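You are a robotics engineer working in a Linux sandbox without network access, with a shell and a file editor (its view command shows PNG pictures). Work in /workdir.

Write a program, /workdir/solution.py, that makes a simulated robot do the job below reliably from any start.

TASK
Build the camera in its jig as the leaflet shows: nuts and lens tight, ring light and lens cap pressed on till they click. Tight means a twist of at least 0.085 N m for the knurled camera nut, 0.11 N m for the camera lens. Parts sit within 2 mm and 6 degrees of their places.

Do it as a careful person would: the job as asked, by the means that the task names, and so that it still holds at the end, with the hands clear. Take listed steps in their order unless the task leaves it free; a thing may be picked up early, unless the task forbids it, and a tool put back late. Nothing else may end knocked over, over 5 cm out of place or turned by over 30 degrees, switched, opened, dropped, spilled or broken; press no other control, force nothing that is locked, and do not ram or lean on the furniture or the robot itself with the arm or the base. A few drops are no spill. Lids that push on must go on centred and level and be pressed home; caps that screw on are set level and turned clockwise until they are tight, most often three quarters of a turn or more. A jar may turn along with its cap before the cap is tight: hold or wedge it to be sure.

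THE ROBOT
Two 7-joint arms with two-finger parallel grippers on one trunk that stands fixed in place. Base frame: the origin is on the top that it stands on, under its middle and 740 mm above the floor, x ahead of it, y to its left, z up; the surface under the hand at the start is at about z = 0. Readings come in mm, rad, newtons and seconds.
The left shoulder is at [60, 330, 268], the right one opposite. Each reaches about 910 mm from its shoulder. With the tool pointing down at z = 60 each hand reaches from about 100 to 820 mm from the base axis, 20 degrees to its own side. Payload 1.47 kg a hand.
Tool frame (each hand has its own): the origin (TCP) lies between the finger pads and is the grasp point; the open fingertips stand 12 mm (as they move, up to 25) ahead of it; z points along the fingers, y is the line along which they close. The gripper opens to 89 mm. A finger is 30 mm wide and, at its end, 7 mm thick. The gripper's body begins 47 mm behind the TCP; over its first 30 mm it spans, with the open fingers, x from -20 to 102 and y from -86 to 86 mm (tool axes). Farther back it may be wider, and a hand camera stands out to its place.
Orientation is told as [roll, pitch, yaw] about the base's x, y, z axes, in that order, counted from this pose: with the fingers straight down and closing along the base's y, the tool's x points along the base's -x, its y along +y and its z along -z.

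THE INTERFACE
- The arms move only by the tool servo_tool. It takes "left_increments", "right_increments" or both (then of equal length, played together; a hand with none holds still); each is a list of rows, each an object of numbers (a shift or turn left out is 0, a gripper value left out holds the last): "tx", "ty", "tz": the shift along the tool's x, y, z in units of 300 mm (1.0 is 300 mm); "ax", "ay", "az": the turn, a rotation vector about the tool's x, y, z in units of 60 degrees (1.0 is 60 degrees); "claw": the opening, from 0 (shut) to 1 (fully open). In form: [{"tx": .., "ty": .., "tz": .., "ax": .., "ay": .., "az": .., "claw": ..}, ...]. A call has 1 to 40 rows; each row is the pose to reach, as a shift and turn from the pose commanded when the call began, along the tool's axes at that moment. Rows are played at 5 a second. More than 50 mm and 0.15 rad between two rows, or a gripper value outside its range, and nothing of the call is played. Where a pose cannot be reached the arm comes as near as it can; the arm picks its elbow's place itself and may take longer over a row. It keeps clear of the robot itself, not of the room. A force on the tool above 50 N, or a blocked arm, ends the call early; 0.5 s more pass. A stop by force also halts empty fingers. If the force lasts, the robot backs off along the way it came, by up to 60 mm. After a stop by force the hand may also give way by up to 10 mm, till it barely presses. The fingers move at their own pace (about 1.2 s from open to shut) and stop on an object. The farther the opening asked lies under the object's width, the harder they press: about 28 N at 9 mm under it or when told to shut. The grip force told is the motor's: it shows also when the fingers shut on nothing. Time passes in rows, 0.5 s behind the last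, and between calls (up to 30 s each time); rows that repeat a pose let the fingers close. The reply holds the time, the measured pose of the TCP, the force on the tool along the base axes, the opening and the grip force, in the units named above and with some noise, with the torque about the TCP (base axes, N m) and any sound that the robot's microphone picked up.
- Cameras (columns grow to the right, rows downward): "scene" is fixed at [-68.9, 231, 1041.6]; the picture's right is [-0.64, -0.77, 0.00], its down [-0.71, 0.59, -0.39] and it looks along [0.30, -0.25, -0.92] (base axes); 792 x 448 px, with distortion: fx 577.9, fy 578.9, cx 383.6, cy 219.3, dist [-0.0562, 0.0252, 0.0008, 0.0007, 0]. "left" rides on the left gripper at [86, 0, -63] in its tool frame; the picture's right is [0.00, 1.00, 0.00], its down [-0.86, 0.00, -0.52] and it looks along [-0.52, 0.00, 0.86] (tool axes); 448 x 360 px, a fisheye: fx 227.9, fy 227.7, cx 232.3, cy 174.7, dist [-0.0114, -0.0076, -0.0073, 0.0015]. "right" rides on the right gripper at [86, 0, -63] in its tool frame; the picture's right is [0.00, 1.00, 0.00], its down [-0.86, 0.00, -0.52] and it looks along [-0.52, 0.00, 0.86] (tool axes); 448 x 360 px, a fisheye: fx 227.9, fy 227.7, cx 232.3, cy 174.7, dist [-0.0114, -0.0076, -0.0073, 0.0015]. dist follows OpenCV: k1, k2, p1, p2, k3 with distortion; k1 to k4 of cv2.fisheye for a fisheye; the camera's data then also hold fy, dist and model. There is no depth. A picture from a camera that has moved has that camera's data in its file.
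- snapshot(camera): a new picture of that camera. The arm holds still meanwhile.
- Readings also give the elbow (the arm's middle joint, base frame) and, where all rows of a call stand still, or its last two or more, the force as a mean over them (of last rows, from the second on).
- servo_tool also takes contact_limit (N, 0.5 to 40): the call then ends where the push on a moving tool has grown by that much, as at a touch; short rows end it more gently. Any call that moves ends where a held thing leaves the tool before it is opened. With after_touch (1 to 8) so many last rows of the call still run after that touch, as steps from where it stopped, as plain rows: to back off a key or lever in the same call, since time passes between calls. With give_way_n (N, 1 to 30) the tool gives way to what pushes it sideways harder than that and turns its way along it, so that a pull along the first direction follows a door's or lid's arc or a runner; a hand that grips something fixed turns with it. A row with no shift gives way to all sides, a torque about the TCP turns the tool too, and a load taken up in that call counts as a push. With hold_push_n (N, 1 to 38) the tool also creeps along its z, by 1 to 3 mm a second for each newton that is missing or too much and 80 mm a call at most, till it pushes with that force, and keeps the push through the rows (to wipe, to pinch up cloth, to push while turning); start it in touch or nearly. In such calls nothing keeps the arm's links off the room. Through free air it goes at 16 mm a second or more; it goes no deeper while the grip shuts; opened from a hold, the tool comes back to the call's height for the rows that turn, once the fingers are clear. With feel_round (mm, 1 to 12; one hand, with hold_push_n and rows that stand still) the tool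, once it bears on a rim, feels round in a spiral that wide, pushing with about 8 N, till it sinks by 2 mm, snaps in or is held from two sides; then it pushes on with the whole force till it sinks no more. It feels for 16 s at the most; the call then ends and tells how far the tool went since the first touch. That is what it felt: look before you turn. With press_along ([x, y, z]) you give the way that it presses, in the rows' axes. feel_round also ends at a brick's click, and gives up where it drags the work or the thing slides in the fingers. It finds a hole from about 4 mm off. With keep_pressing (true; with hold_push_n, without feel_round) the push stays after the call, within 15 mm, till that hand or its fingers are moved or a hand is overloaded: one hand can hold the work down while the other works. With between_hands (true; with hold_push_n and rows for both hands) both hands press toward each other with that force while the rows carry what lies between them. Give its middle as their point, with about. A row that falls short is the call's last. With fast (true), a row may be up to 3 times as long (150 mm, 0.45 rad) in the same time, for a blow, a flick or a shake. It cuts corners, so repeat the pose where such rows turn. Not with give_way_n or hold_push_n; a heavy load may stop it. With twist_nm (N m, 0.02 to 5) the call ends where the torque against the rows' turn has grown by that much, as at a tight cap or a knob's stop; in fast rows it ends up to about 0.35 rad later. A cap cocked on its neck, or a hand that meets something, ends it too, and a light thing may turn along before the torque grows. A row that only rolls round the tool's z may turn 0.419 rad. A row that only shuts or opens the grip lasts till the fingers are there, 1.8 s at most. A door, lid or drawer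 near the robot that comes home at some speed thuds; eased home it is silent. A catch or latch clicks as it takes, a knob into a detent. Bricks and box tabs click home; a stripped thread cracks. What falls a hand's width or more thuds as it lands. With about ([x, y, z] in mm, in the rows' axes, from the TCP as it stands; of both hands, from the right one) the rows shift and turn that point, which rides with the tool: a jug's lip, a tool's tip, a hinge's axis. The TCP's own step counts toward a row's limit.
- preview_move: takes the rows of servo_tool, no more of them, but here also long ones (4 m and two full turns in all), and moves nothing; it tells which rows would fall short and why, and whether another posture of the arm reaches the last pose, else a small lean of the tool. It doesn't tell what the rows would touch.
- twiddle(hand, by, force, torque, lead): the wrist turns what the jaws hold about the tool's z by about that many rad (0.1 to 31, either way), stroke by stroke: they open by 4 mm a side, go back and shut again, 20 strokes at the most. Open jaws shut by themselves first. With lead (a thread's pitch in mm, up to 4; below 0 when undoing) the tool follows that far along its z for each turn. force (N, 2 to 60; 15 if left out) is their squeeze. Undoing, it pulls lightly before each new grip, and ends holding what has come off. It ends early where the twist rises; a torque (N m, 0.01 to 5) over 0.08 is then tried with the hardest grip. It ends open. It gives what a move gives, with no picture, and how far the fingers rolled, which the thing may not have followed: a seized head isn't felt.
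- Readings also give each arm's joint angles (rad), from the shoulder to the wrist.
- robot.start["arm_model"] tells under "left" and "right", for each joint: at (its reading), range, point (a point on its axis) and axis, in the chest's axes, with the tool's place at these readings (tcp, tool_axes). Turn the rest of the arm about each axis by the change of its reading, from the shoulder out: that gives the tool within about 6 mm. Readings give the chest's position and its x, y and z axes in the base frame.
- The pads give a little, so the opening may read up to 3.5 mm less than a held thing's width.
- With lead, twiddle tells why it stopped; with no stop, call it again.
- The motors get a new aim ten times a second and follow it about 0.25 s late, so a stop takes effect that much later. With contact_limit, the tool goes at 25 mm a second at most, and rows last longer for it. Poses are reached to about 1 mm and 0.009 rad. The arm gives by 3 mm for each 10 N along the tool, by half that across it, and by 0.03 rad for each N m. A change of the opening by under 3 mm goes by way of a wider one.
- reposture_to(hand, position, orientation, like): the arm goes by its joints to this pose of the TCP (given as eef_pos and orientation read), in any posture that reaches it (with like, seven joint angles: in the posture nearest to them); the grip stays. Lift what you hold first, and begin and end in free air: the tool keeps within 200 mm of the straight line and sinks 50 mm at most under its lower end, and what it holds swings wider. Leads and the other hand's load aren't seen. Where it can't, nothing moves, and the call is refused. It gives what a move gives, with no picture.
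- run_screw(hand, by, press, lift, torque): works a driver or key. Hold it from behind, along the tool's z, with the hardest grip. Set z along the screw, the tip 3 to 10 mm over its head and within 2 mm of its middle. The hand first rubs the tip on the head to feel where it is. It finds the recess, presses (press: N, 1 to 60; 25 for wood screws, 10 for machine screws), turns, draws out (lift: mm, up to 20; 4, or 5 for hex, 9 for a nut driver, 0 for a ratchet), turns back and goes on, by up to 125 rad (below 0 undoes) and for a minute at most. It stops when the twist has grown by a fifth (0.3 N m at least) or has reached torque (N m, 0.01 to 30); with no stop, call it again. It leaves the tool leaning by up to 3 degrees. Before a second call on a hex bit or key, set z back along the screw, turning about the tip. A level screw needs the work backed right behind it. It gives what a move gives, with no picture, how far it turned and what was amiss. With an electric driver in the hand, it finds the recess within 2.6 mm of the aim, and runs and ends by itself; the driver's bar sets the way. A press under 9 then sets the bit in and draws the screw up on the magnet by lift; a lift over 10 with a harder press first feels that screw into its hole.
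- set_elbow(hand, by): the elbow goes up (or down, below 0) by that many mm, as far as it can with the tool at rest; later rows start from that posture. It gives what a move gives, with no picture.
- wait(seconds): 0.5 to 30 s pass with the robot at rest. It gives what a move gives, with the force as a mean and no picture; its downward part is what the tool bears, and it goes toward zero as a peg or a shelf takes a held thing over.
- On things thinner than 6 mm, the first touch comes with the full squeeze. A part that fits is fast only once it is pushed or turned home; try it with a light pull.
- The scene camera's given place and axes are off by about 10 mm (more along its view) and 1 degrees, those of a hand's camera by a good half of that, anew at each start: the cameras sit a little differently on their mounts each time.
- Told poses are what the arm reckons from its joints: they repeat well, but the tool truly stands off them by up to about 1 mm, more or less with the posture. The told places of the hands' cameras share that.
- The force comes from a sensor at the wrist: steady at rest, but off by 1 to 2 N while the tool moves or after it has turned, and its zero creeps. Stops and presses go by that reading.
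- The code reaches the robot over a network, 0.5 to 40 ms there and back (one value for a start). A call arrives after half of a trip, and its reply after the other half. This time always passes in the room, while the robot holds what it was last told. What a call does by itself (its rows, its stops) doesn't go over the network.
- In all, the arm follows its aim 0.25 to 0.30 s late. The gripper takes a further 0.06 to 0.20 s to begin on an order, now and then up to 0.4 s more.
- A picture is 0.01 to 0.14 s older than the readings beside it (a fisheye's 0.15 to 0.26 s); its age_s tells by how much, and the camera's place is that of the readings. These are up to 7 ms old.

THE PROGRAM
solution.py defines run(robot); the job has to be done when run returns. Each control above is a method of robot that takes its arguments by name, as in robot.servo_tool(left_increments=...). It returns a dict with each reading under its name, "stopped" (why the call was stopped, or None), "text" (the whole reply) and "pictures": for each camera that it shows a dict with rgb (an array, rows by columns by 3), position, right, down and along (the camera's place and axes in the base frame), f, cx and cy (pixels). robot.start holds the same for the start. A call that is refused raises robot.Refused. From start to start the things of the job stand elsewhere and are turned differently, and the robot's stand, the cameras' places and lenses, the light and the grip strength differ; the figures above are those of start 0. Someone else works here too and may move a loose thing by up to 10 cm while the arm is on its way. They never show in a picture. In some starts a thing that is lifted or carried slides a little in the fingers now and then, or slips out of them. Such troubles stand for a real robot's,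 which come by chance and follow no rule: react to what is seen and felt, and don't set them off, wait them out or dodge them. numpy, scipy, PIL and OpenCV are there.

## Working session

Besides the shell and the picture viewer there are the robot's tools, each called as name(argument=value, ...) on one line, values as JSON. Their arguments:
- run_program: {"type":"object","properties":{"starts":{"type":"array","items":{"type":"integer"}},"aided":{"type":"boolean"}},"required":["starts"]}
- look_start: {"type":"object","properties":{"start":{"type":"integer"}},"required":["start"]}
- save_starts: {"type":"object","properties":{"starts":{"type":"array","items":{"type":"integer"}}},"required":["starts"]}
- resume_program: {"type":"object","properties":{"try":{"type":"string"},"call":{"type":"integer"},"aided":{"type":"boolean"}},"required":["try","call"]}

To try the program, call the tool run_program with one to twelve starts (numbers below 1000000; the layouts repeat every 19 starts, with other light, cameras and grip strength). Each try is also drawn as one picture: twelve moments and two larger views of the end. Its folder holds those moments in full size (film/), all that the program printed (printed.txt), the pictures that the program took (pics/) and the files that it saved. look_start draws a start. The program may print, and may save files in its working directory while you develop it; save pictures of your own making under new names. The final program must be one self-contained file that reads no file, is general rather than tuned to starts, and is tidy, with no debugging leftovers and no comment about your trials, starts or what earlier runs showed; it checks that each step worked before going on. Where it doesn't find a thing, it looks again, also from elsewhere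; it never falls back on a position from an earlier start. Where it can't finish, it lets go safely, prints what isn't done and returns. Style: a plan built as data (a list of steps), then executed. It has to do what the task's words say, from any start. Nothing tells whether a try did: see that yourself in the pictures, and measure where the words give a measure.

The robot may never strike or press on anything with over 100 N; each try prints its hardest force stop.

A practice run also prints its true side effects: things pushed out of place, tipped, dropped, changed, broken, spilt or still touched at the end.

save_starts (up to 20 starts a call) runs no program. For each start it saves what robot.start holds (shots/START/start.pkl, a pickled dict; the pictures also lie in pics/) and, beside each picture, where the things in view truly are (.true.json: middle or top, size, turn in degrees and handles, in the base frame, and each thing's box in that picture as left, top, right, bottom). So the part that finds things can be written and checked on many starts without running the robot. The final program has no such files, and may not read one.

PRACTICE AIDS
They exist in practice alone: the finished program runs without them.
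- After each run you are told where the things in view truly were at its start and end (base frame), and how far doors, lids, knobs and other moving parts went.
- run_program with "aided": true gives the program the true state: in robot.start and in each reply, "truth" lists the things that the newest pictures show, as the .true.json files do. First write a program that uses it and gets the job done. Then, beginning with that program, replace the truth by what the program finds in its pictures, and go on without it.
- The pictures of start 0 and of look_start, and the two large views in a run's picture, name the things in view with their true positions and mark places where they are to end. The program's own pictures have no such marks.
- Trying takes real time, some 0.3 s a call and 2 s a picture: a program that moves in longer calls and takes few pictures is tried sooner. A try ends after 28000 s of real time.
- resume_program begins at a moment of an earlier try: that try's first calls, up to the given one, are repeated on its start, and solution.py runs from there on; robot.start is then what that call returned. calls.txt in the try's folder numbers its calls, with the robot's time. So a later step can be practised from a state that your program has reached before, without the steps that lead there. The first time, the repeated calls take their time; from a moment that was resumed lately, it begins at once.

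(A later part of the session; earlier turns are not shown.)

```bash
cd /workdir/dev; cat src/36_bench.py src/40_hand.py src/50_calib.py
```

```text
# ---------------------------------------------------------------- what stands on the table

class Bench:
    """The things on the table, as far as they have been seen."""

    def __init__(self, shoulders):
        self.robot = [Thing(ARM_FOOT, shift(x, y)) for x, y, _ in shoulders] + [Thing(MAST, np.eye(4))]
        self.jig = None      # with all that has been built in it
        self.built, self.loose = [], []
        self.clutter = np.zeros((0, 3))  # points on what is of no known kind
        self.duds = []       # places where a part was thought to be, but was not

    @property
    def things(self):
        return self.robot + [self.jig] + self.loose

    def screens(self, thing=None):
        """The other things that are high enough to hide this one."""
        return [other for other in self.things if other is not thing and other.part is not TRAY]

    def on_build(self, place):
        return np.abs(apply(inv(self.jig.pose), place)[:2]).max() < 38

    def taken(self, part, place):
        """Whether something known is what looks like such a part at this place."""
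        for thing in self.robot + self.loose + [twin for twin in self.built if twin.part is part]:
            x, y, _ = np.abs(apply(spin(-heading(thing.pose)), place - thing.pose[:3, 3]))
            if thing.part is LEAFLET:
                near = place[0] > thing.pose[0, 3] + 10 and y < 210
            elif thing.part is RIB:
                near = part.radius < 20 and x < 5 and y < 19
            else:
                near = thing.part is not TRAY and norm((place - thing.middle)[:2]) < thing.part.radius + part.radius / 2
            if near:
                return True
        return False

    def find(self, views, overhead, part, fell_at=None):
        """Looks for one more part of this kind, upright or else tumbled; on the build only if it has fallen."""
        def free(place):
            return not self.taken(part, place) and (fell_at is not None or not self.on_build(place))

        about = self.jig.middle if fell_at is None else fell_at
        spots = sorted([(0.15 * unlike + norm(place - about) / 2000 + self.doubt(part, place), place)
                        for place, unlike in overhead.spots(part)[:30] if free(place)], key=lambda spot: spot[0])
        best, best_score = None, -0.15
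        for tumbled, tried in ((False, spots), (True, spots[:30 if part.radius < 12 else 6])):
            for doubt, place in tried:
                near, doubt = nearest_views(views, place, self.screens(), 4), doubt + 0.1 * tumbled
                if near and best_score < min(0.35, 0.85 - doubt):
                    heights = (16, self.jig.part.height) if self.on_build(place) else (0, 16)
                    pose, match = locate(near, part, place, self.screens(), heights, tumbled)
                    if match > 0.42 and match - doubt > best_score and free(Thing(part, pose).middle):
                        best, best_score = Thing(part, pose), match - doubt
        if best:
            self.loose.append(best)
        return best

    def doubt(self, part, place):
        """What speaks against a part at this place: duds, and look-alikes that are known there."""
        decoys = [self.clutter] + [apply(tray.pose, [(*at, 0) for at in TRAY_PINS + TRAY_LABEL])
                                   for tray in self.loose if tray.part is TRAY]
        decoy = part.radius < 12 and (norm((np.vstack(decoys) - place)[:, :2], axis=1) < 6).any()
        return 0.2 * (decoy + sum(norm((place - dud)[:2]) < 10 for dud in self.duds))

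    def find_furniture(self, views):
        """Starts the chart afresh, with the leaflet behind the jig and the trays beside it."""
        self.loose = []
        for part, stance, offset, reach in ((LEAFLET, LEAFLET_LEAN, 190 * X, (110, 170)),
                                            (TRAY, np.eye(4), 220 * Y, (100, 80)),
                                            (TRAY, np.eye(4), -220 * Y, (100, 80))):
            pose, match = sweep(views, part, stance, self.jig.pose[:3, 3] + offset, reach, self.things)
            if match > 0.25:
                self.loose.append(Thing(part, pose))

    def chart(self, views, parts):
        """Finds all things afresh; of these parts, the large before the small."""
        self.find_furniture(views)
        overhead = Overhead(views, self.robot + [thing for thing in self.loose if thing.part is LEAFLET])
        for rib in [tray.pose @ place for tray in self.loose if tray.part is TRAY for place in RIB_PLACES]:
            if sum(overhead.bare(apply(rib, [(x, y, 0) for x in (-3, -1, 1, 3)])).all() for y in range(-12, 13, 4)) < 2:
                self.loose.append(Thing(RIB, rib))
        for part in sorted(parts, key=lambda part: -part.radius):
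            self.find(views, overhead, part)
        odd = overhead.oddities()
        for thing in self.loose:
            if thing.part.grips:
                odd = odd[norm((odd - thing.middle)[:, :2], axis=1) > 1.5 * thing.part.radius + thing.part.height / 2]
        self.clutter = odd + 5 * Z


@lru_cache
def hand_points(gap, tip_gap):
    """Points on the fingers, set to gap but reaching as deep as at tip_gap, and on the rest of the hand."""
    deeper = (fingertip(tip_gap) - fingertip(gap)) * Z
    return skin(fingers(gap), 2.5) + deeper, skin(palm(gap) + HAND_CAMERA, 9.0)


class Relief:
    """How high things stand over each square millimetre of the table."""
    SIZE = (FIELD[:, 1] - FIELD[:, 0]).astype(int)

    def __init__(self, bench, without=None):
        self.known = np.zeros(self.SIZE, np.float32)
        for thing in (thing for thing in bench.things if thing is not without):
            points = apply(thing.pose, thing.part.points)
            # Higher up, the robot keeps clear of itself.
            heights = np.minimum(points[:, 2], 105) if thing in bench.robot else points[:, 2]
            np.maximum.at(self.known, self.cells(points), heights.astype(np.float32))
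        self.wall = bench.jig.pose[0, 3] + 360  # the back of the bench
        self.all = self.known.copy()
        cells = self.cells(bench.clutter)
        self.all[cells] = np.maximum(self.all[cells], bench.clutter[:, 2])
        self.grown = {}

    def cells(self, points):
        return tuple(np.clip(np.rint(points[:, :2] - FIELD[:, 0]).astype(int), 0, self.SIZE - 1).T)

    def clearance(self, points, margin):
        """How far the points stand above all that lies within the margin of them."""
        if margin not in self.grown:
            disc = cv2.getStructuringElement(cv2.MORPH_ELLIPSE, (2 * margin + 1,) * 2)
            self.grown[margin] = cv2.dilate(self.all if margin > 1 else self.known, disc)
        return float((points[:, 2] - self.grown[margin][self.cells(points)]).min())

    def headroom(self, tool, load, room, floor=0):
        """How far the tool has to be raised for the hand and its load to have this room, and to be over the floor."""
        if load:
            points = [*hand_points(load.grip.width, load.grip.width), apply(load.pose, load.part.outline)]
        else:
            points = [*hand_points(OPEN, 30), hand_points(50, 30)[0], hand_points(10, 30)[0]]
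        points = apply(tool, np.vstack(points))
        return max(room - self.clearance(points, 12), floor - points[:, 2].min())

    def grounded(self, thing):
        """The thing's pose with its height put right by what it rests on."""
        points = apply(thing.pose, thing.part.outline)
        air = float((points[:, 2] - self.known[self.cells(0.9 * points + 0.1 * thing.middle)]).min())
        return shift(z=-air) @ thing.pose if abs(air) < 6 else thing.pose

    def crowding(self, tool, grip):
        """What it costs to bring the hand down to the pose, open for this grip: the less room, the more."""
        tips, body = (apply(tool, points) for points in hand_points(grip.width + PLAY, grip.width))
        # To get hold of a thin board, the fingertips may have to bear on what it lies on.
        rooms = [(6, 1, 0.0), (3, 1, 0.4), (1, 1, 1.2)] + [(3, -2.5, 1.5), (1, -2.5, 2.0)] * (grip.high - grip.low < 3)
        for margin, air, cost in rooms if body[:, 0].max() < self.wall else ():
            if self.clearance(tips, margin) > air and self.clearance(body, 12 if margin == 6 else 6) > 4:
                return cost
        return math.inf

    def free_spots(self, radius):
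        """Places, 25 mm apart, with level ground or tray floor all round."""
        rough = (cv2.morphologyEx(self.all, cv2.MORPH_GRADIENT, np.ones((3, 3))) > 1) | (self.all > 7)
        room = cv2.distanceTransform((~rough).astype(np.uint8), cv2.DIST_L2, 5)
        cells = np.argwhere(room[::25, ::25] > radius) * 25
        return np.c_[cells + FIELD[:, 0], self.all[tuple(cells.T)]]


# ---------------------------------------------------------------- the arms

PARKED = (0.7, 320.0, 340.0)  # where an idle hand waits: bearing to its own side, distance, height
WRIST = 247.0  # how far the wrist lies behind the TCP
MOST_LEAN = 1.3  # of the tool off the vertical
PARKED_JOINTS = [-0.7, -0.5, 0.0, 2.1, 0.0, 1.5, 0.0]


class Link:
    """The robot, with the newest readings that it gave and the clicks that it has heard."""

    def __init__(self, robot):
        self.robot, self.readings, self.clicks = robot, robot.start, 0

    def call(self, control, **arguments):
        try:
            reply = getattr(self.robot, control)(**arguments)
        except self.robot.Refused as refusal:
            raise Setback(f'{control} was refused: {refusal}') from refusal
        if 'left_eef_pos' in reply:
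            self.readings = reply
        self.clicks += bool(re.search(r'heard:.*(snap|click)', reply['text']))
        return reply


class Hand:
    def __init__(self, link, side):
        self.link, self.side = link, side
        self.sign = 1 if side == 'left' else -1
        self.shoulder = np.array(link.readings['chest position']) + link.robot.start['arm_model'][side]['point'][0]
        self.aim = self.pose      # the pose last commanded, which rows count from
        self.mount = np.zeros(6)  # how its camera sits off the nominal place
        self.jig = None           # the jig's pose as this arm measures it
        self.load = None          # the thing that it holds, posed in the tool frame

    def reading(self, name):
        return np.array(self.link.readings[f'{self.side}_{name}'], float)

    @property
    def pose(self):
        pose = frame(self.reading('eef_pos'))
        pose[:3, :3] = Rotation.from_euler('xyz', self.reading('orientation')).as_matrix()
        return pose @ DOWN

    @property
    def gap(self):
        return float(self.reading('finger_gap'))

    @property
    def wound_up(self):
        """Whether the elbow has swung far out to one side, which leaves the joints little range."""
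        return abs(self.reading('joint angles')[2]) > 1.3

    def holds(self, load):
        return -4 < self.gap - load.grip.width < 2 and self.reading('grasp_force') > 5

    def look(self):
        picture = self.link.call('snapshot', camera=self.side)['pictures'][self.side]
        return View(picture, self.pose, self.gap, self.mount)

    def polar(self, pose):
        """A pose as the joints see it: bearing and distance from the shoulder, height, wrist winding, lean."""
        level = pose @ DOWN
        yaw = heading(level)
        x, y, _ = pose[:3, 3] - self.shoulder
        bearing = math.atan2(y, x)
        return np.array([bearing, math.hypot(x, y), pose[2, 3], (yaw - bearing) % (2 * math.pi),
                         *turn_of(level @ spin(-yaw))[:2]])

    def from_polar(self, bearing, distance, height, winding=math.pi, tilt_x=0.0, tilt_y=0.0):
        place = self.shoulder[:2] + distance * np.array([math.cos(bearing), math.sin(bearing)])
        return frame((*place, height), (tilt_x, tilt_y, 0)) @ spin(bearing + winding) @ DOWN

    def over(self, place, gap):
        """The pose with the wrist unwound and the fingertips, set to this gap, at the place."""
        bearing, distance, height = self.polar(frame(place))[:3]
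        return self.from_polar(bearing, distance, height + fingertip(gap))

    def strain(self, pose):
        """How awkward a pose is for the arm; infinite where it is plainly out of reach."""
        if lean(pose @ DOWN) > MOST_LEAN:
            return math.inf
        wrist = apply(pose, -WRIST * Z)
        near = min(norm((wrist - self.shoulder * [1, side, 1])[:2]) for side in (1, -1))
        far, winding = norm(wrist - self.shoulder), abs(self.polar(pose)[3] - math.pi)
        if near < 185 or far > 700 or norm(wrist[:2]) < 90 or winding > 2.6:
            return math.inf
        cramp = max(0, 260 - near) / 60 + max(0, 180 - norm(wrist[:2])) / 60 + max(0, far - 450) / 400
        return lean(pose @ DOWN) + (winding / 2.4) ** 3 + cramp

    def arc(self, start, end):
        """Poses on a sweep round the shoulder that keeps the wrist within its range."""
        first, last = self.polar(start), self.polar(end)
        change = last - first
        length = norm(change[:3] * [max(first[1], last[1]), 1, 1])
        turn = abs(change[0] + change[3]) + norm(change[4:])
        count = max(1, math.ceil(max(length / 32, turn / 0.135)))
        return [self.from_polar(*(first + change * k / count)) for k in range(1, count + 1)]

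    def route(self, start, end, relief, load):
        """Up, round the shoulder and down again; on a long way high enough for a part in an unknown place."""
        room, floor = (25, 62) if norm((end - start)[:2, 3]) > 70 else (8, 0)
        way = [start] + self.arc(start, end)
        needed = np.array([pose[2, 3] + relief.headroom(pose, load, room, floor) for pose in way])
        apart = np.abs(np.subtract.outer(*[np.arange(len(way))] * 2))
        ramps = (needed - 20 * np.maximum(apart - 2, 0)).max(1)
        heights = np.minimum(np.maximum.accumulate(ramps), np.maximum.accumulate(ramps[::-1])[::-1])
        way = [shift(z=max(0, height - pose[2, 3])) @ pose for height, pose in zip(heights, way)]
        return between(start, way[0], 22, 0.13) + way + [way[-1]] + between(way[-1], end, 22, 0.13)

    def rows(self, poses, gap=None):
        rows = []
        for pose in poses:
            step = inv(self.aim) @ pose
            values = [*(step[:3, 3] / 300), *(turn_of(step) / math.radians(60))]
            row = dict(zip(('tx', 'ty', 'tz', 'ax', 'ay', 'az'), map(float, values)))
            if gap is not None:
                row['claw'] = float(np.clip(gap / OPEN, 0, 1))
            rows.append(row)
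        return {f'{self.side}_increments': rows}

    def reaches(self, *ways):
        """Whether the arm can go along these lists of poses, one after the other."""
        stride = math.ceil(sum(map(len, ways)) / (40 - len(ways)))
        poses = [pose for way in ways for pose in way[::-stride][::-1]]
        try:
            return 'fall short' not in self.link.call('preview_move', **self.rows(poses))['text']
        except Setback:
            return False

    def play(self, poses, gap=None, **options):
        """Goes through the poses; gives why it was stopped, if it was."""
        for first in range(0, len(poses), 40):
            batch = poses[first:first + 40]
            reply = self.link.call('servo_tool', **self.rows(batch, gap), **options)
            short = 'out of reach' in reply['text']
            self.aim = self.pose if short or reply['stopped'] or 'hold_push_n' in options else batch[-1]
            if short:
                raise Setback(f'the {self.side} arm fell short')
            if reply['stopped']:
                return reply['stopped']
        return None

    def follow(self, poses, gap=None):
        """Goes through the poses in free air."""
        stopped = self.play([*poses, poses[-1]], gap)
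        error = inv(self.aim) @ self.pose
        if norm(error[:3, 3]) > 2.5 or norm(turn_of(error)) > 0.02:
            self.aim = self.pose
        if stopped:
            raise Setback(f'the {self.side} arm was stopped: {stopped}')

    def move(self, pose, step=22.0):
        self.follow(between(self.aim, pose, step, 0.13))

    def rise(self, height, step=15.0):
        self.move(shift(z=height) @ self.aim, step)

    def escape(self, height):
        """Goes up; slantwise, away from the shoulder, where the arm would be in its own way."""
        outward = (self.aim[:3, 3] - self.shoulder) * [1, 1, 0]
        for slant in (0.0, 0.2, 0.5, 1.0):
            way = between(self.aim, frame(height * (Z + slant * outward / norm(outward))) @ self.aim, 15, 0.13)
            if self.reaches(way):
                return self.follow(way)

    def settle(self, pose, within=0.3):
        """Goes to the pose and nudges the tool till it reads so, the play in the joints notwithstanding."""
        self.move(pose, 8)
        for gain in (0.9, 0.6, 0.4, 0.3, 0.3):
            move, turn = (pose - self.pose)[:3, 3], turn_of(pose @ inv(self.pose))
            if norm(move * [1, 1, 0.4]) < within and norm(turn) < 0.006:
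                break
            aim = frame(turn=gain * turn) @ self.aim
            aim[:3, 3] = self.aim[:3, 3] + gain * move
            self.move(aim)

    def lower(self, height, limit, step, slant=Z):
        """Goes straight down to this height, or till it is resisted twice at the same spot."""
        end, stops = frame((height - self.aim[2, 3]) * slant) @ self.aim, [math.inf]
        while len(stops) < 7:
            if not self.play([*between(self.aim, end, step, 0.1), end], contact_limit=limit):
                break
            stops.append(self.pose[2, 3])
            if stops[-1] > stops[-2] - 0.7 or stops[-1] < height + 2:
                break
            self.rise(1.5)

    def push(self, force, **options):
        """Presses straight down with this force."""
        down = (self.aim[:3, :3].T @ -Z).tolist()
        self.play([self.aim] * 10, hold_push_n=force, press_along=down, **options)

    def set_gap(self, gap):
        self.play([self.aim] * 3, gap)

    def twiddle(self, angle, pitch, torque):
        """Screws on what lies between the fingers; gives how far they turned and whether the twist stopped them."""
        text = self.link.call('twiddle', hand=self.side, by=angle, force=18, torque=torque, lead=pitch)['text']
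        self.aim = self.pose
        rolled = re.search(r'rolled: *(-?[\d.]+)', text)
        return float(rolled[1]) if rolled else 0.0, 'twist at the wrist rose' in text

    def park(self, relief):
        """Takes the empty hand to its own side, high up, with the elbow up and the wrist unwound."""
        pose = self.from_polar(self.sign * PARKED[0], *PARKED[1:])
        if relief and norm((pose - self.aim)[:3, 3]) > 5:
            self.follow(self.route(self.aim, pose, relief, None))
        if norm((pose - self.aim)[:3, 3]) > 5 or np.abs(self.reading('joint angles')[[2, 4, 6]]).max() > 0.3:
            self.rise(max(0, PARKED[2] - self.aim[2, 3]), 25)
            reply = self.link.call('reposture_to', hand=self.side, position=pose[:3, 3].tolist(),
                                   orientation=[0.0, 0.0, heading(pose @ DOWN)], like=PARKED_JOINTS)
            self.aim = self.pose
            if reply['stopped']:
                raise Setback(f'the {self.side} arm was stopped: {reply["stopped"]}')


# ---------------------------------------------------------------- calibrating on the jig

def find_jig(views, others):
    """The jig's rough pose, or None. Each view is taken by itself, as the cameras are not calibrated yet."""
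    for place, _ in Overhead(views, others).spots(JIG)[:4]:
        fits = [locate([view], JIG, place, others) for view in nearest_views(views, place, others, 3)]
        fits = [fit for fit in fits if fit[1] > 0.35]
        if len(fits) > 1:
            best, _ = max(fits, key=lambda fit: fit[1])
            return frame(np.mean([pose[:3, 3] for pose, _ in fits], 0)) @ spin(wrap(heading(best), math.pi))
    return None


def calibration_poses(hand, jig):
    """Poses over the jig that differ enough to tell the camera's seat from the jig's place."""
    over = jig[:3, 3] + 108 * Z
    bearing = hand.polar(upright(over, 0))[0]
    poses = []
    for quarter in (1, 2, 3):
        centred = upright(over, bearing + hand.sign * quarter * math.pi / 2)
        poses += [centred, centred @ shift(x=-55)]
        if quarter == 2:
            poses += [frame(over) @ spin(tilt, centred[:3, 0]) @ frame(-over) @ centred @ shift(-15, 40 * tilt, -20)
                      for tilt in (0.35, -0.35)]
    return poses


def calibrate(views, jig):
    """The camera's mount and the jig's pose, from views of the bare jig."""
    mount, places = np.zeros(6), []
    for view in views:
        view.remount(mount)
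        found, _ = search([view], JIG.solids, [jig], (27, 27, 12), 3.0)
        found, _ = search([view], JIG.solids, [found @ spin(a) for a in (-0.04, 0, 0.04)], (3, 3, 5), 1.0)
        places.append(found[:3, 3])
    # Each view finds the jig off its true place by the camera's shift, turned with the tool.
    terms = np.vstack([np.c_[np.eye(3), -view.tool[:3, :3]] for view in views] + [10 * np.eye(6)[2]])
    seen, weights = np.r_[np.ravel(places), 0], np.ones(len(terms))
    for _ in range(6):
        answer = np.linalg.lstsq(terms * weights[:, None], seen * weights, rcond=None)[0]
        weights = 1 / np.sqrt(1 + ((terms @ answer - seen) / 1.5) ** 2)
    for view in views:
        view.remount(np.r_[answer[3:], 0, 0, 0])
    jig = frame(answer[:3]) @ spin(heading(jig))
    jig, match = align(views, JIG.solids, jig, [3, 3, 0.3, 1e-4, 1e-4, 0.05, 3, 3, 3, 0.02, 0.02, 0.02], (6, 4, 3, 2, 2, 2))
    return views[0].mount, jig, match
```

```bash
cd /workdir/dev; cat src/60_grasp.py; sed -n 1,200p src/70_build.py
```

```text
# ---------------------------------------------------------------- choosing a grasp

PITCHES = np.radians(np.arange(-170, 181, 10))  # turns of the tool about the line along which the fingers close
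ASIDES = (0, -5, 5, -9, 9, -12, 12)             # how far the pads may be set off a part's middle
DEPTHS = (0, -2.5, 2.5, -5, 5, -8, 8, -12)      # how much deeper than at best they may reach
# The least and the most that a part leans when it is put down; a flat one topples upright from its edge.
UPRIGHT, TOPPLING, LYING, UPSIDE_DOWN = (0, 0.05), (0.05, 1.25), (1.52, 1.62), (3.09, 3.2)
# A part's way from its 'source' pose to its 'goal' pose; 'grasp' is the tool's pose in the part's frame.
Move = namedtuple('Move', 'cost hand source grip grasp goal')


@lru_cache(None)
def grasps(part, grip, pitch):
    """Tool poses in the grip's frame, pitched so far, each with its cost; the firmest first."""
    middle, length, found = (grip.low + grip.high) / 2, grip.high - grip.low, []
    outline = apply(inv(grip.turns[0]), part.outline)
    for aside, deeper in itertools.product(ASIDES + (-17, 17, -22, 22, -27, 27) * grip.square, DEPTHS):
        tips = shift(z=middle) @ spin(pitch, Y) @ shift(aside, 0, grip.bite - middle - deeper)
        if grip.floor:
            tips[2, 3] = max(tips[2, 3], grip.floor + PAD * abs(math.sin(pitch)))
        across, _, up = apply(inv(tips), grip.face).T
        touched = grip.face[(np.abs(across) < PAD - 1.6) & (up > 0.5 + 0.5 * (length > 8)) & (up < 30)]
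        contact = norm(np.ptp(touched, axis=0)) if len(touched) else 0
        tool = tips @ shift(z=fingertip(grip.width)) @ DOWN
        if contact > (9 if grip.square else 3.2) and apply(inv(tool), outline)[:, 2].min() > -42:
            found.append(((abs(aside) + abs(deeper)) / 12 + 2 / contact + 4 / up.max(), tool))
    return sorted(found, key=lambda entry: entry[0]) if not grip.floor or abs(pitch) < 1.3 else []


def approaches(hands, thing, relief, pitches):
    """The directions from which a hand can come at the thing, the least awkward first, each with its grasps."""
    part, grounded = thing.part, relief.grounded(thing)
    sources = [grounded, grounded @ part.flip] if part.reversible else [grounded]
    found = []
    for source, grip in itertools.product(sources, part.grips):
        if lean(source) < 2 or not part.reversible:
            for turn, pitch in itertools.product(grip.turns, pitches):
                roll = 0.6 if grip.square or grip.ends or lean(source) < 1 else 0.15
                if abs((source @ turn)[2, 1]) < roll and grasps(part, grip, pitch):
                    choices = [(cost + (grip is not part.grips[0]), turn @ grasp) for cost, grasp in grasps(part, grip, pitch)]
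                    found += [(hand.strain(source @ choices[0][1]), hand, source, grip, choices) for hand in hands]
    return sorted((entry for entry in found if entry[0] < math.inf), key=lambda entry: entry[0])


def ranked(hand, grasp, goals):
    """The goals (cost, pose) that the hand can take a part to, with its strain added; the cheapest first."""
    strained = [(cost + hand.strain(goal @ grasp), goal) for cost, goal in goals]
    return sorted((entry for entry in strained if entry[0] < math.inf), key=lambda entry: entry[0])


def moves(hands, thing, relief, pitches, goals):
    """Ways to take the thing to one of the goals for its grasp that leave room for the hand, the easiest first."""
    found = []
    for strain, hand, source, grip, choices in approaches(hands, thing, relief, pitches):
        ends = ranked(hand, choices[0][1], goals(choices[0][1]))
        for cost, grasp in choices if ends else ():
            cost += strain + relief.crowding(source @ grasp, grip)
            best = Move(math.inf, hand, source, grip, grasp, None)
            for extra, goal in ends:
                if cost + extra < best.cost:
                    total = cost + extra + relief.crowding(goal @ grasp, grip)
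                    best = best._replace(cost=total, goal=goal) if total < best.cost else best
            if best.goal is not None:
                found.append(best)
                break
        if len(found) >= 60:
            break
    return sorted(found, key=lambda move: move.cost)


def seats(step, jig, thing):
    """The poses, each with its cost, in which a part can be let go on the build. It keeps facing as it does."""
    part, height = step.part, step.seat + (step.finish.travel if isinstance(step.finish, Thread) else 0)
    if part.sides:
        facing = heading(inv(jig) @ thing.pose)
        return [(0.0, jig @ shift(*step.at, height) @ spin(facing - wrap(facing, 2 * math.pi / part.sides)))]
    heights = [(0.0, height)] + [(1.0, step.entry - 11)] * (lean(thing.pose) > 1 and step.entry - 11 > height)
    return [(cost, jig @ shift(*step.at, z) @ spin(k * math.pi / 12)) for cost, z in heights for k in range(24)]


def resting_places(hands, thing, relief):
    """Some spots of free ground that are easy to reach, each with its cost."""
    def cost(spot):
        return min(hand.strain(hand.over(spot, OPEN)) for hand in hands) + norm(spot - thing.middle) / 500

    spots = []
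    for spot in sorted(relief.free_spots(1.2 * thing.part.radius + 30), key=cost):
        if len(spots) < 3 and all(norm(spot - other) > 60 for other in [thing.middle, *spots]):
            spots.append(spot)
    return [(cost(spot), spot) for spot in spots]


def rests(places, part, leans, grasp):
    """The poses, each with its cost, in which a part that is held so can be put down at these places."""
    turned = [spin(pitch, Y) @ DOWN @ inv(grasp) for pitch in PITCHES[np.abs(PITCHES) < MOST_LEAN]]
    turned = [pose for pose in turned if leans[0] <= lean(pose) <= leans[1]]
    laid = [part.laid(pose) for pose in sorted(turned, key=lambda pose: lean(pose @ grasp @ DOWN))[:2]]
    return [(cost, frame(spot) @ spin(k * math.pi / 6) @ pose) for cost, spot in places for k in range(12) for pose in laid]


def ways_to_lay(part):
    """The leans in which a part may be put down if it cannot be set upright in one go."""
    return TOPPLING if part.flat else LYING, UPSIDE_DOWN


# ---------------------------------------------------------------- building

# Where each hand looks over the table from: bearing to its own side, and distance from its shoulder.
LOOKOUTS = ((0.9, 280), (0.3, 280), (-0.4, 280), (-1.0, 280), (-1.1, 430), (-0.7, 430), (-0.3, 425), (0.1, 420),
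            (0.45, 400))
WINDINGS = (math.pi, math.pi + 0.9, math.pi - 0.9)  # how the wrist is turned for a first, second and third look


class Builder:
    def __init__(self, robot):
        self.link = Link(robot)
        self.hands = [Hand(self.link, side) for side in ('left', 'right')]
        self.bench = Bench([hand.shoulder for hand in self.hands])
        self.relief = None
        self.waiting = [step.part for step in PLAN]  # the parts that are not built in yet
        self.failed = []                             # the grasps tried in this step: hand, tool pose
        self.turned = 0.0                            # how far this step's part has been screwed on

    def travel(self, hand, pose):
        self.make_way(hand)
        hand.follow(hand.route(hand.aim, pose, self.relief, hand.load))

    def make_way(self, hand):
        for other in self.hands:
            if other is not hand:
                other.park(self.relief)

    def survey(self, winding):
        """Pictures of the whole table, with the hand that took each."""
        views = []
        for hand in self.hands:
            self.make_way(hand)
            hand.park(self.relief)
            hand.set_gap(OPEN)
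            for bearing, distance in LOOKOUTS:
                way = hand.arc(hand.aim, hand.from_polar(hand.sign * bearing, distance, 320, winding))
                with suppress(Setback):
                    hand.follow(way)
                views.append((hand, hand.look()))
        return views

    def chart(self, views):
        for hand, view in views:
            view.remount(hand.mount)
        self.bench.chart([view for _, view in views], self.waiting)
        self.relief = Relief(self.bench)

    def get_bearings(self):
        """Finds the jig, learns from it how the cameras sit, and then finds all else."""
        for winding in WINDINGS:
            views = self.survey(winding)
            jig = find_jig([view for _, view in views], self.bench.robot)
            if jig is not None:
                break
        else:
            raise Setback('the jig was not found')
        self.bench.jig = Thing(JIG, jig)
        self.bench.find_furniture([view for _, view in views])
        self.relief = Relief(self.bench)
        for hand in self.hands[::-1]:
            close_ups = []
            for pose in calibration_poses(hand, jig):
                self.travel(hand, pose)
                close_ups.append(hand.look())
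            hand.mount, hand.jig, match = calibrate(close_ups, jig)
            if match < 0.35:
                raise Setback(f'the {hand.side} camera could not be calibrated')
        self.bench.jig.pose = frame(np.mean([hand.jig[:3, 3] for hand in self.hands], 0) * [1, 1, 0]) @ spin(heading(hand.jig))
        self.chart(views)

    def close_views(self, hand, pose):
        """Two views of what lies under the hand at this pose; the hand stays over it, as low as is safe."""
        hover = shift(z=self.relief.headroom(pose, hand.load, 9)) @ pose
        aside = frame(15 * Z - 50 * hover[:3, 0] * [1, 1, 0]) @ hover
        aside = shift(z=max(0, self.relief.headroom(aside, hand.load, 9))) @ aside
        self.make_way(hand)
        if not hand.reaches(hand.route(hand.aim, aside, self.relief, hand.load)):
            aside = shift(z=60) @ hover
        views = []
        for stop in (aside, hover):
            self.travel(hand, stop)
            views.append(hand.look())
        return views

    def choose(self, thing, step):
        """The way to take the thing, if there is one, and whether it leads to its seat or only to a better place."""
        relief, on_build = Relief(self.bench, thing), seats(step, self.bench.jig.pose, thing)
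        places = resting_places(self.hands, thing, relief)
        to_seat, (to_stand, *to_lay) = lambda grasp: on_build, [
            partial(rests, places, thing.part, leans) for leans in (UPRIGHT, *ways_to_lay(thing.part))]
        options = [([0.0], to_seat)] + [(PITCHES, goals) for goals in (to_stand, to_seat, *to_lay)]
        found = lru_cache(lambda k: moves(self.hands, thing, relief, *options[k]))
        for margin, k in itertools.product((6, 0), range(len(options))):
            for move in sorted(found(k), key=lambda move: move.cost + self.distrust(move))[:30]:
                if self.feasible(move, thing, relief, margin):
                    return move, options[k][1] is to_seat
        return None, False

    def feasible(self, move, thing, relief, margin):
        """Whether the arm can make the move, even with the thing nearer to its shoulder by the margin."""
        hand, start, end = move.hand, move.source @ move.grasp, move.goal @ move.grasp
        inward = (hand.shoulder - apply(start, -WRIST * Z)) * [1, 1, 0]
        start = frame(margin * inward / norm(inward)) @ start
        self.make_way(hand)
        return hand.reaches(hand.route(hand.aim, start, self.relief, None),
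                            hand.route(start, end, relief, Thing(thing.part, inv(move.grasp), move.grip)))

    def distrust(self, move):
        tool = move.source @ move.grasp
        return sum(2.0 for hand, tried in self.failed if hand is move.hand and norm(turn_of(inv(tried) @ tool)) < 0.5)

    def spot(self, part):
        """The loose part of this kind that has fallen, or else the nearest; if none is known, it is looked for."""
        for winding in (*WINDINGS[1:], None):
            things = [thing for thing in self.bench.loose if thing.part is part]
            if things:
                return min(things, key=lambda thing: (thing.sure, norm(thing.middle - self.bench.jig.middle)))
            if winding:
                self.chart(self.survey(winding))
        raise Setback(f'the {part.name} was not found')

    def look_about(self, thing):
        """Pictures from several sides of the place where the thing was last known to be."""
        hand = min(self.hands, key=lambda hand: hand.strain(hand.over(thing.middle, OPEN)))
        bearing, distance, height = hand.polar(hand.over(thing.middle + 50 * Z, OPEN))[:3]
        self.make_way(hand)
        hand.set_gap(OPEN)
        views = []
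        for winding in (math.pi + 1.5, math.pi, math.pi - 1.5):
            pose = hand.from_polar(bearing, np.clip(distance, 260, 520), height, winding) @ shift(-25)
            pose = shift(z=max(0, self.relief.headroom(pose, None, 25))) @ pose
            if hand.reaches(hand.route(hand.aim, pose, self.relief, None)):
                self.travel(hand, pose)
            views.append(hand.look())
        return views

    def find_again(self, thing, views):
        """Looks for the thing all over these views; gives it as it is found there."""
        self.bench.loose.remove(thing)
        found = self.bench.find(views, Overhead(views, self.bench.robot), thing.part, thing.middle)
        self.relief = Relief(self.bench)
        if not found:
            self.bench.duds.append(thing.middle)
            raise Setback(f'the {thing.part.name} is not where it was last seen')
        return found

    def measure(self, move, thing):
        """Measures the thing from close by; gives it as it is seen, and whether the move still suits it."""
        hand, part = move.hand, thing.part
        self.make_way(hand)
        if hand.gap < OPEN - 3:
            hand.set_gap(OPEN)
        views, others = self.close_views(hand, move.source @ move.grasp), self.bench.screens(thing)
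        pose, match = either_way_up(views, part, *refine(views, part, move.source, 5, others), others)
        if match < 0.55:
            thing = self.find_again(thing, views)
        else:
            thing.pose = pose
        if part.reversible and lean(inv(move.source) @ thing.pose) > 2:
            thing.pose = thing.pose @ part.flip
        self.relief, without = Relief(self.bench), Relief(self.bench, thing)
        change = inv(move.source) @ thing.pose
        return thing, (norm(turn_of(change)) < 0.3 and norm(change[:3, 3]) < 20
                       and without.crowding(without.grounded(thing) @ move.grasp, move.grip) < math.inf
                       and self.feasible(move._replace(source=thing.pose), thing, without, 0))

    def pick_up(self, move, thing):
        hand, part, tool = move.hand, thing.part, thing.pose @ move.grasp
        self.failed.append((hand, tool))
        slant = Z - tool[2, 1] * tool[:3, 1]  # the way up between the pads
        slant /= slant[2]
        hand.set_gap(move.grip.width + PLAY)
        hand.move(frame((hand.aim[2, 3] - tool[2, 3]) * slant) @ tool)
        hand.lower(tool[2, 3], 8, 5, slant)
        if hand.pose[2, 3] > tool[2, 3] + 2.5:
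            raise Setback(f'the fingers met something on their way to the {part.name}')
        hand.settle(tool, 0.6)
        hand.set_gap(0)
        load = Thing(part, inv(move.grasp), move.grip)
        load.pose[[0, 2], 3] = (inv(hand.pose) @ thing.pose)[[0, 2], 3]
        if not hand.holds(load):
            raise Setback(f'the fingers did not close on the {part.name}')
        hand.load = load
        self.bench.loose.remove(thing)
        self.relief = Relief(self.bench)
        hand.rise(15, 4)

    def let_go(self, hand):
        hand.set_gap(hand.load.grip.width + PLAY)
        hand.load = None

    def withdraw(self, hand):
        """Raises the empty hand clear of all things and opens it."""
        self.relief = Relief(self.bench)
        hand.rise(max(5, self.relief.headroom(hand.aim, None, 9)))
        hand.set_gap(OPEN)

    def put_down(self, hand, goal):
        part, tool = hand.load.part, goal @ inv(hand.load.pose)
        self.travel(hand, shift(z=12) @ tool)
```

```bash
cd /workdir/dev; sed -n 200,420p src/70_build.py; cat trace.py inject.py drop.py build.sh
```

```text
        self.travel(hand, shift(z=12) @ tool)
        hand.lower(tool[2, 3] - 4, 5, 2)
        self.let_go(hand)
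        self.bench.loose.append(Thing(part, goal, sure=lean(goal) < UPRIGHT[1]))
        self.withdraw(hand)

    def fetch(self, step):
        """Takes up the step's part, if need be by way of better places; gives the move that brings it to its seat."""
        thing, seen_well = self.spot(step.part), False
        for _ in range(9):
            for hand in self.hands:
                if hand.wound_up:
                    hand.park(self.relief)
            move, direct = self.choose(thing, step) if thing.sure else (None, False)
            if move is None and seen_well:
                self.bench.duds.append(thing.middle)
                break
            if move is None:
                thing, seen_well = self.find_again(thing, self.look_about(thing)), True
                continue
            thing, suits = self.measure(move, thing)
            if suits:
                self.pick_up(move, thing)
                if direct:
                    return move
                self.put_down(move.hand, move.goal)
                thing, seen_well = self.bench.loose[-1], False
        raise Setback(f'no way was found to take the {step.part.name}')

    def check_load(self, hand, view):
        """Checks that the load is still held as it was gripped."""
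        load = hand.load
        if not hand.holds(load):
            raise Setback(f'the {load.part.name} slipped out of the fingers')
        expected, solids = view.tool @ load.pose, load.part.solids
        pose, match = align([view], solids, expected, [1, 1, 1, 0.03, 0.03, 0.03], (4, 3, 2, 2))
        sight = expected[:3, 3] - view.eye
        if match < 0.35 or norm(np.cross((pose - expected)[:3, 3], sight)) > 1.1 * norm(sight):
            raise Setback(f'the {load.part.name} slid in the fingers')

    def measure_build(self, hand, views):
        """How the build, which has some play in its nest, stands off its place on the chart, as this arm sees it."""
        solids = [solid._replace(edges='') if solid in NEST else solid for solid in self.bench.jig.part.solids]
        others = [Thing(hand.load.part, view.tool @ hand.load.pose) for view in views] if hand.load else []
        pose, match = align(views, solids, hand.jig, [1, 1, 0.2, 1e-4, 1e-4, 0.02], (4, 3, 2, 2), others)
        return (pose if match > 0.2 else hand.jig) @ inv(self.bench.jig.pose)

    def insert(self, step, move):
        """Brings the held part down to its seat and lets go; gives how the build stands off the chart."""
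        hand, depth = move.hand, step.entry - move.goal[2, 3]
        for _ in range(3):
            views = self.close_views(hand, move.goal @ move.grasp)
            self.check_load(hand, views[-1])
            offset = self.measure_build(hand, views)
            tool = offset @ move.goal @ inv(hand.load.pose)
            home = tool[2, 3] + min(3.5, depth / 2)
            hand.settle(shift(z=depth + 2.5) @ tool)
            hand.lower(tool[2, 3] - 2, 6, 2)
            if home < hand.pose[2, 3] < tool[2, 3] + depth - 3:
                hand.push(10)
            if home < hand.pose[2, 3]:
                hand.push(10, feel_round=3)
                hand.lower(tool[2, 3] - 2, 6, 2)
            if hand.pose[2, 3] <= home:
                self.let_go(hand)
                return offset
        raise Setback(f'the {step.part.name} would not go on')

    def screw(self, hand, step, seat):
        """Turns the part down its thread till it is tight, and proves that by a second try."""
        thread, width = step.finish, step.part.grips[0].width
        needed, stops = 2 * math.pi * thread.travel / thread.pitch, 0

        def hold():
            return hand.over(apply(seat, (thread.bite + thread.travel * max(0, 1 - self.turned / needed)) * Z), width)

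        self.travel(hand, shift(z=self.relief.headroom(hold(), None, 6)) @ hold())
        hand.set_gap(width + PLAY)
        hand.lower(hold()[2, 3], 8, 5)
        while stops < 2:
            if self.turned > needed + 60:
                raise Setback(f'the {step.part.name} turns without getting tight')
            hand.follow(hand.arc(hand.aim, hold()))
            hand.settle(hold(), 0.6)
            angle, tight = hand.twiddle(12.0, thread.pitch, thread.tight * (1.45 if self.turned < needed + 12 else 1.2))
            self.turned, stops = self.turned + angle, (stops * (angle < 0.6) + 1) * tight
        hand.set_gap(width + PLAY)
        self.withdraw(hand)
        if self.turned < needed / 2:
            raise Setback(f'the {step.part.name} seized above its seat')

    def press(self, hand, step, seat, clicks):
        """Presses on the part with the fingertips, harder each time, till it has clicked."""
        tool = hand.over(apply(seat, step.part.height * Z), step.finish.gap)
        self.travel(hand, shift(z=self.relief.headroom(tool, None, 6)) @ tool)
        hand.set_gap(step.finish.gap)
        hand.lower(tool[2, 3] - 2, 6, 3)
        for force in (16, 26, 36):
            hand.push(force)
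            if self.link.clicks > clicks:
                break
        hand.play([shift(z=8) @ hand.aim] * 2)
        self.withdraw(hand)
        if self.link.clicks == clicks:
            raise Setback(f'the {step.part.name} did not click')

    def inspect(self, hand, part, pose, others):
        """Checks that the part is seen where it belongs, if need be also from the other side."""
        for _ in range(2):
            seen, match = align([hand.look()], part.solids, pose, [1, 1, 0.5, 0.02, 0.02, 0.02], (4, 3, 2, 2), others)
            if match > 0.3 and norm((seen - pose)[:3, 3]) < 2:
                return
            bearing, distance, height, winding = hand.polar(hand.aim)[:4]
            self.travel(hand, hand.from_polar(bearing, distance, height + 20, winding + math.copysign(2, math.pi - winding)))
        raise Setback(f'the {part.name} is not seen in its place')

    def free_hands(self):
        """Puts down what is held and raises the hands; gives whether there was a load, which is on the chart again."""
        loads = [hand.load for hand in self.hands]
        for hand, load in zip(self.hands, loads):
            if load and hand.holds(load):
                self.rest_load(hand)
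            elif load or hand.gap < OPEN - 3:
                fallen = [Thing(load.part, hand.pose @ load.pose, sure=False)] if load else []
                hand.load = None
                hand.set_gap(min(OPEN, hand.gap + PLAY))
                hand.escape(max(5, self.relief.headroom(hand.aim, None, 9)))
                hand.set_gap(OPEN)
                self.bench.loose += fallen
        return any(loads)

    def rest_load(self, hand):
        """Puts the load on free ground or, if none is in reach, on what lies under it."""
        load, grasp = hand.load, inv(hand.load.pose)
        hand.escape(max(5, self.relief.headroom(hand.aim, load, 25, 62)))
        places = resting_places([hand], Thing(load.part, hand.pose @ load.pose), self.relief)
        for leans in (UPRIGHT, *ways_to_lay(load.part)):
            goals = [goal for _, goal in ranked(hand, grasp, rests(places, load.part, leans, grasp))
                     if self.relief.crowding(goal @ grasp, load.grip) < math.inf]
            for goal in goals[:12]:
                if hand.reaches(hand.route(hand.aim, goal @ grasp, self.relief, load)):
                    return self.put_down(hand, goal)
        with suppress(Setback):
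            hand.lower(10, 5, 3)
        self.let_go(hand)
        raise Setback(f'no free place for the {load.part.name} was in reach')

    def persist(self, action, remedy, tries):
        """Carries out the action; after a setback it applies the remedy and tries again."""
        for attempt in range(1, tries + 1):
            try:
                if attempt > 1:
                    remedy()
                return action()
            except Setback as setback:
                if attempt == tries:
                    raise
                print(f'Trying again: {setback}.')

    def start_afresh(self):
        if not self.free_hands():
            self.chart(self.survey(WINDINGS[0]))

    def carry_out(self, step):
        def bring():
            move = self.fetch(step)
            return move, self.insert(step, move)

        def make_fast():
            self.withdraw(hand)
            if isinstance(step.finish, Thread):
                self.screw(hand, step, seat)
            elif isinstance(step.finish, Click) and self.link.clicks == clicks:
                self.press(hand, step, seat, clicks)
            self.inspect(hand, step.part, seat @ facing, [Thing(below, offset @ jig.pose)])

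        self.failed, self.bench.duds, self.turned, clicks = [], [], 0.0, self.link.clicks
        move, offset = self.persist(bring, self.start_afresh, 10)
        hand, jig = move.hand, self.bench.jig
        below, seat = jig.part, offset @ jig.pose @ shift(*step.at, step.seat)
        facing = spin(heading(inv(jig.pose) @ move.goal))
        jig.part = replace(below, solids=below.solids + moved(step.part.solids, *step.at, step.seat))
        self.bench.built.append(Thing(step.part, seat))
        self.waiting.remove(step.part)
        self.persist(make_fast, self.clear_away, 3)

    def clear_away(self):
        """Ends with the hands empty and away from the work."""
        if self.relief:
            self.free_hands()
        for hand in self.hands:
            hand.park(self.relief)


def run(robot):
    builder, done = Builder(robot), 0
    try:
        builder.get_bearings()
        for step in PLAN:
            builder.carry_out(step)
            done += 1
    except Setback as setback:
        print(f'Stopped: {setback}. Not done: {", ".join(step.part.name for step in PLAN[done:])}.')
    else:
        print('The camera is built.')
    with suppress(Setback):
        builder.persist(builder.clear_away, lambda: None, 3)


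# ---- dev tracing (never part of the final program)
import pickle, time, functools, traceback, sys, io
np.set_printoptions(precision=2, suppress=True, linewidth=220)
_T = open('trace.txt', 'w'); _S = dict(n=0, link=None, depth=0); LOG = []; STATES = {}
def p6(T): return np.r_[T[:3, 3], np.degrees(turn_of(T))]
def tr(*a):
    t = _S['link'].readings['t'] if _S['link'] else 0
    print(f'[{_S["n"]} {t:.0f}s]' + ' ' * _S['depth'], *a, file=_T, flush=True)
def extra(rep): return ' | '.join(l for l in rep['text'].split('\n') if l and not l.startswith(('t:', 'left_', 'right_', 'chest ', 'left joints', 'right joints')))[:400]
TRUTH = {}
_call = Link.call
def call(self, control, **a):
    _S['link'] = self
    try:
        rep = _call(self, control, **a)
    except Setback as e:
        tr('REFUSED', control, str(e)[:300]); raise
    _S['n'] += control != 'preview_move' or PREVIEW_COUNTS
    side = a.get('hand') or a.get('camera') or ('left' if 'left_increments' in a else 'right')
    if rep.get('truth'):
        things = rep['truth']['things'] if isinstance(rep['truth'], dict) else rep['truth']
        TRUTH['last'] = things
    if control == 'snapshot': return rep
    opts = {k: v for k, v in a.items() if not k.endswith('increments') and k not in ('hand', 'press_along', 'like')}
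    n = len(a.get(side + '_increments', []))
    if control == 'preview_move':
        tr('.preview', side[0], n, rep['text'][:260].replace('\n', ' | ')); return rep
    r = self.readings
    tr('.' + control[:5], side[0], n, opts or '', np.array(r[side + '_eef_pos']), np.array(r[side + '_orientation']), 'F', np.array(r[side + '_force']), 'gap', r[side + '_finger_gap'], r[side + '_grasp_force'], extra(rep))
    return rep
PREVIEW_COUNTS = True
Link.call = call
_look = Hand.look
def look(self):
    v = _look(self); v.n = _S['n']
    LOG.append(dict(n=v.n, side=self.side, centre=v.centre, focal=v.focal, warp=v.warp, tool=v.tool, gap=v.gap, mount=v.mount, truth=TRUTH.get('last'),
                    load=self.load and (self.load.part.name, self.load.pose)))
    return v
Hand.look = look
def show(x):
    if isinstance(x, np.ndarray): return str(p6(x)) if x.shape == (4, 4) else str(x) if x.size < 10 else f'arr{x.shape}'
    if isinstance(x, Thing): return f'{x.part.name}@{p6(x.pose)}'
    if isinstance(x, Part): return x.name
    if isinstance(x, Hand): return x.side
    if isinstance(x, View): return f'v{getattr(x, "n", "?")}'
    if isinstance(x, Step): return f'<{x.part.name}{x.at}>'
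    if isinstance(x, Solid): return 's'
    if isinstance(x, Move): return f'Move({x.cost:.1f} {x.hand.side} grasp{p6(x.grasp @ DOWN)} goal{p6(x.goal)})'
    if isinstance(x, (list, tuple)): return '(' + ' '.join(show(e) for e in x) + ')' if len(x) < 6 else f'#{len(x)}'
    if isinstance(x, float): return f'{x:.2f}'
    return '' if isinstance(x, (Builder, Bench, Relief)) else str(x)
def traced(f, name, enter=True):
    @functools.wraps(f)
    def g(*a, **k):
        if enter: tr('>' + name, *[show(x) for x in a])
        _S['depth'] += 1; t0 = time.process_time()
        try: r = f(*a, **k)
        except Setback as e:
            _S['depth'] -= 1; tr('!' + name, e); raise
        _S['depth'] -= 1; dt = time.process_time() - t0
        if r is not None or not enter: tr('<' + name, show(r), f'{dt:.0f}s' if dt > 1 else '')
        return r
    return g
for _n in [n for n, f in vars(Builder).items() if callable(f) and n not in ('__init__', 'travel', 'make_way', 'distrust', 'carry_out', 'feasible', 'persist')]:
    setattr(Builder, _n, traced(getattr(Builder, _n), _n))
for _n in ('find_jig', 'calibrate', 'locate'): globals()[_n] = traced(globals()[_n], _n, False)
_align = align
def align(views, solids, pose, doubt, *a, **k):
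    r = _align(views, solids, pose, doubt, *a, **k)
    if sys._getframe(1).f_code.co_name not in ('fit', 'sweep'):
        tr('align', show(views), 'from', p6(pose), 'to', p6(r[0]), 'd', (r[0] - pose)[:3, 3], 'match %.2f' % r[1])
    return r
_refine = refine
def refine(views, part, pose, *a, **k):
    r = _refine(views, part, pose, *a, **k)
    if sys._getframe(1).f_code.co_name != 'fit': tr('refine', show(views), part.name, 'from', p6(pose), 'to', p6(r[0]), 'match %.2f' % r[1])
    return r
_chart = Bench.chart
def chart(self, views, parts):
    _chart(self, views, parts)
    tr('chart', [getattr(v, 'n', 0) for v in views], 'clutter', len(self.clutter))
    for t in self.loose: tr('   ', show(t), 'mid', t.middle)
Bench.chart = chart
PARTS = {p.name: p for p in globals().values() if isinstance(p, Part)}
def state_of(b):
    return dict(n=_S['n'], hands=[dict(aim=h.aim, mount=h.mount, jig=h.jig, shoulder=h.shoulder, load=h.load and (h.load.part.name, h.load.pose)) for h in b.hands], jig=b.bench.jig.pose,
                solids=[tuple(s) for s in b.bench.jig.part.solids], loose=[(t.part.name, t.pose.copy()) for t in b.bench.loose], clutter=b.bench.clutter, waiting=[p.name for p in b.waiting], readings={k: v for k, v in b.link.readings.items() if k not in ('pictures', 'truth')})
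def dump(): pickle.dump(dict(views=LOG, states=STATES), open('log.pkl', 'wb'))
_carry = Builder.carry_out
def carry_out(self, step):
    k = next(i for i, s in enumerate(PLAN) if s is step)
    STATES[k] = state_of(self); dump(); tr('=' * 20, 'STEP', k, show(step))
    return _carry(self, step)
Builder.carry_out = carry_out
_run = run
def run(robot):
    t0 = time.time()
    try: _run(robot)
    except Exception: print(traceback.format_exc()[-900:]); tr(traceback.format_exc())
    finally: tr('real', round(time.time() - t0), 'cpu', round(time.process_time())); dump()


# ---- dev: lets the load go at a chosen distance along the carry
INJ = dict(left=None)
RNG = None
_play = Hand.play
def play(self, poses, gap=None, **options):
    if INJ['left'] is None or not self.load or options or gap is not None: return _play(self, poses, gap, **options)
    steps = np.cumsum([norm((b - a)[:3, 3]) for a, b in zip([self.aim] + list(poses), poses)])
    if steps[-1] < INJ['left']:
        INJ['left'] -= steps[-1]; return _play(self, poses, gap)
    i = int(np.searchsorted(steps, INJ['left'])); INJ['left'] = None
    if i > 30: _play(self, poses[:i - 20]); poses, i = poses[i - 20:], 20
    batch = list(poses[:i + 2]); batch += [batch[-1]] * 3
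    rows = self.rows(batch)
    for row in rows[self.side + '_increments'][i:]: row['claw'] = min(1, (self.load.width + 14) / OPEN)
    self.link.call('servo_tool', **rows); self.aim = self.pose
    tr('INJECTED', self.load.part.name, p6(poses[i] @ self.load.pose))
    _play(self, [shift(z=10) @ self.aim] * 2); self.set_gap(4)
    return 'injected drop'
Hand.play = play
def carry_length(b, move):
    hand = move.hand; pose = move.goal @ move.grasp
    hover = shift(z=b.relief.headroom(pose, hand.load, 9)) @ pose
    aside = frame(15 * Z - 50 * hover[:3, 0] * [1, 1, 0]) @ hover
    way = hand.route(hand.aim, aside, b.relief, hand.load) + [hover]
    return sum(norm((q - p)[:3, 3]) for p, q in zip(way, way[1:]))


# ---- dev: drop-only experiment
def run(robot):
    global RNG
    seed = int(robot.start['pictures']['scene']['rgb'].sum()) % 1000003; RNG = np.random.default_rng(seed)
    try:
        b = Builder(robot); b.get_bearings(); built = int(RNG.choice([0, 0, 3, 4, 6])); drops = []
        for step in PLAN[:built]: b.carry_out(step)
        STATES[built] = state_of(b)
        for step in PLAN[built:]:
            try:
                b.failed, b.bench.duds = [], []
                if not any(t.part is step.part for t in b.bench.loose): continue
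                move = b.fetch(step); hand = move.hand
                INJ['left'] = RNG.uniform(0, min(400, carry_length(b, move) - 5))
                b.close_views(hand, move.goal @ move.grasp); tr('no drop')
            except Setback as e:
                if 'injected' in str(e): drops.append((step.part, hand.pose[:3, 3], hand))
            INJ['left'] = None
            with suppress(Setback):
                for h in b.hands:
                    if h.load and h.holds(h.load): h.set_gap(OPEN)
                b.free_hands()
        n0 = len(LOG); views = b.survey(math.pi); tr('FINAL SURVEY', [v.n for _, v in views])
        T = {(t['name'], tuple(t['centre'])): t for d in LOG[n0:] for t in d['truth'] or [] if 'plug' not in t['name'] and 'lead' not in t['name']}
        names = [n for n in TRUE_NAMES.values()]
        for t in T.values():
            if t['name'] not in names: continue
            c = np.array(t['centre']); off = c - b.bench.jig.pose[:3, 3]
            if t.get('tilt', 0) > 3 or max(abs(off[:2])) < 80:
                hand = min(b.hands, key=lambda h: h.strain(h.over(c, OPEN)))
                pose = hand.over(c + 45 * Z, OPEN)
                with suppress(Setback):
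                    b.make_way(hand)
                    if hand.strain(pose) < 9 and not (built and max(abs(off[:2])) < 30 and t.get('tilt', 0) < 3):
                        tr('CLOSE', t['name'], t['centre'], [v.n for v in b.close_views(hand, pose)])
        b.clear_away()
    except Exception: print(traceback.format_exc()[-600:]); tr(traceback.format_exc())
    finally: dump()
TRUE_NAMES = {'shell':'camera shell','power board':'power board','sensor board':'sensor board','ring light':'ring light','lens cap':'lens cap','lens':'camera lens','infrared filter':'infrared filter','nut':'knurled camera nut','front plate':'front plate','spacer':'board spacer'}
#!/bin/bash
# usage: build.sh [extra files...]  -> /workdir/solution.py
cd /workdir/dev; cat src/*.py "$@" > /workdir/solution.py
```

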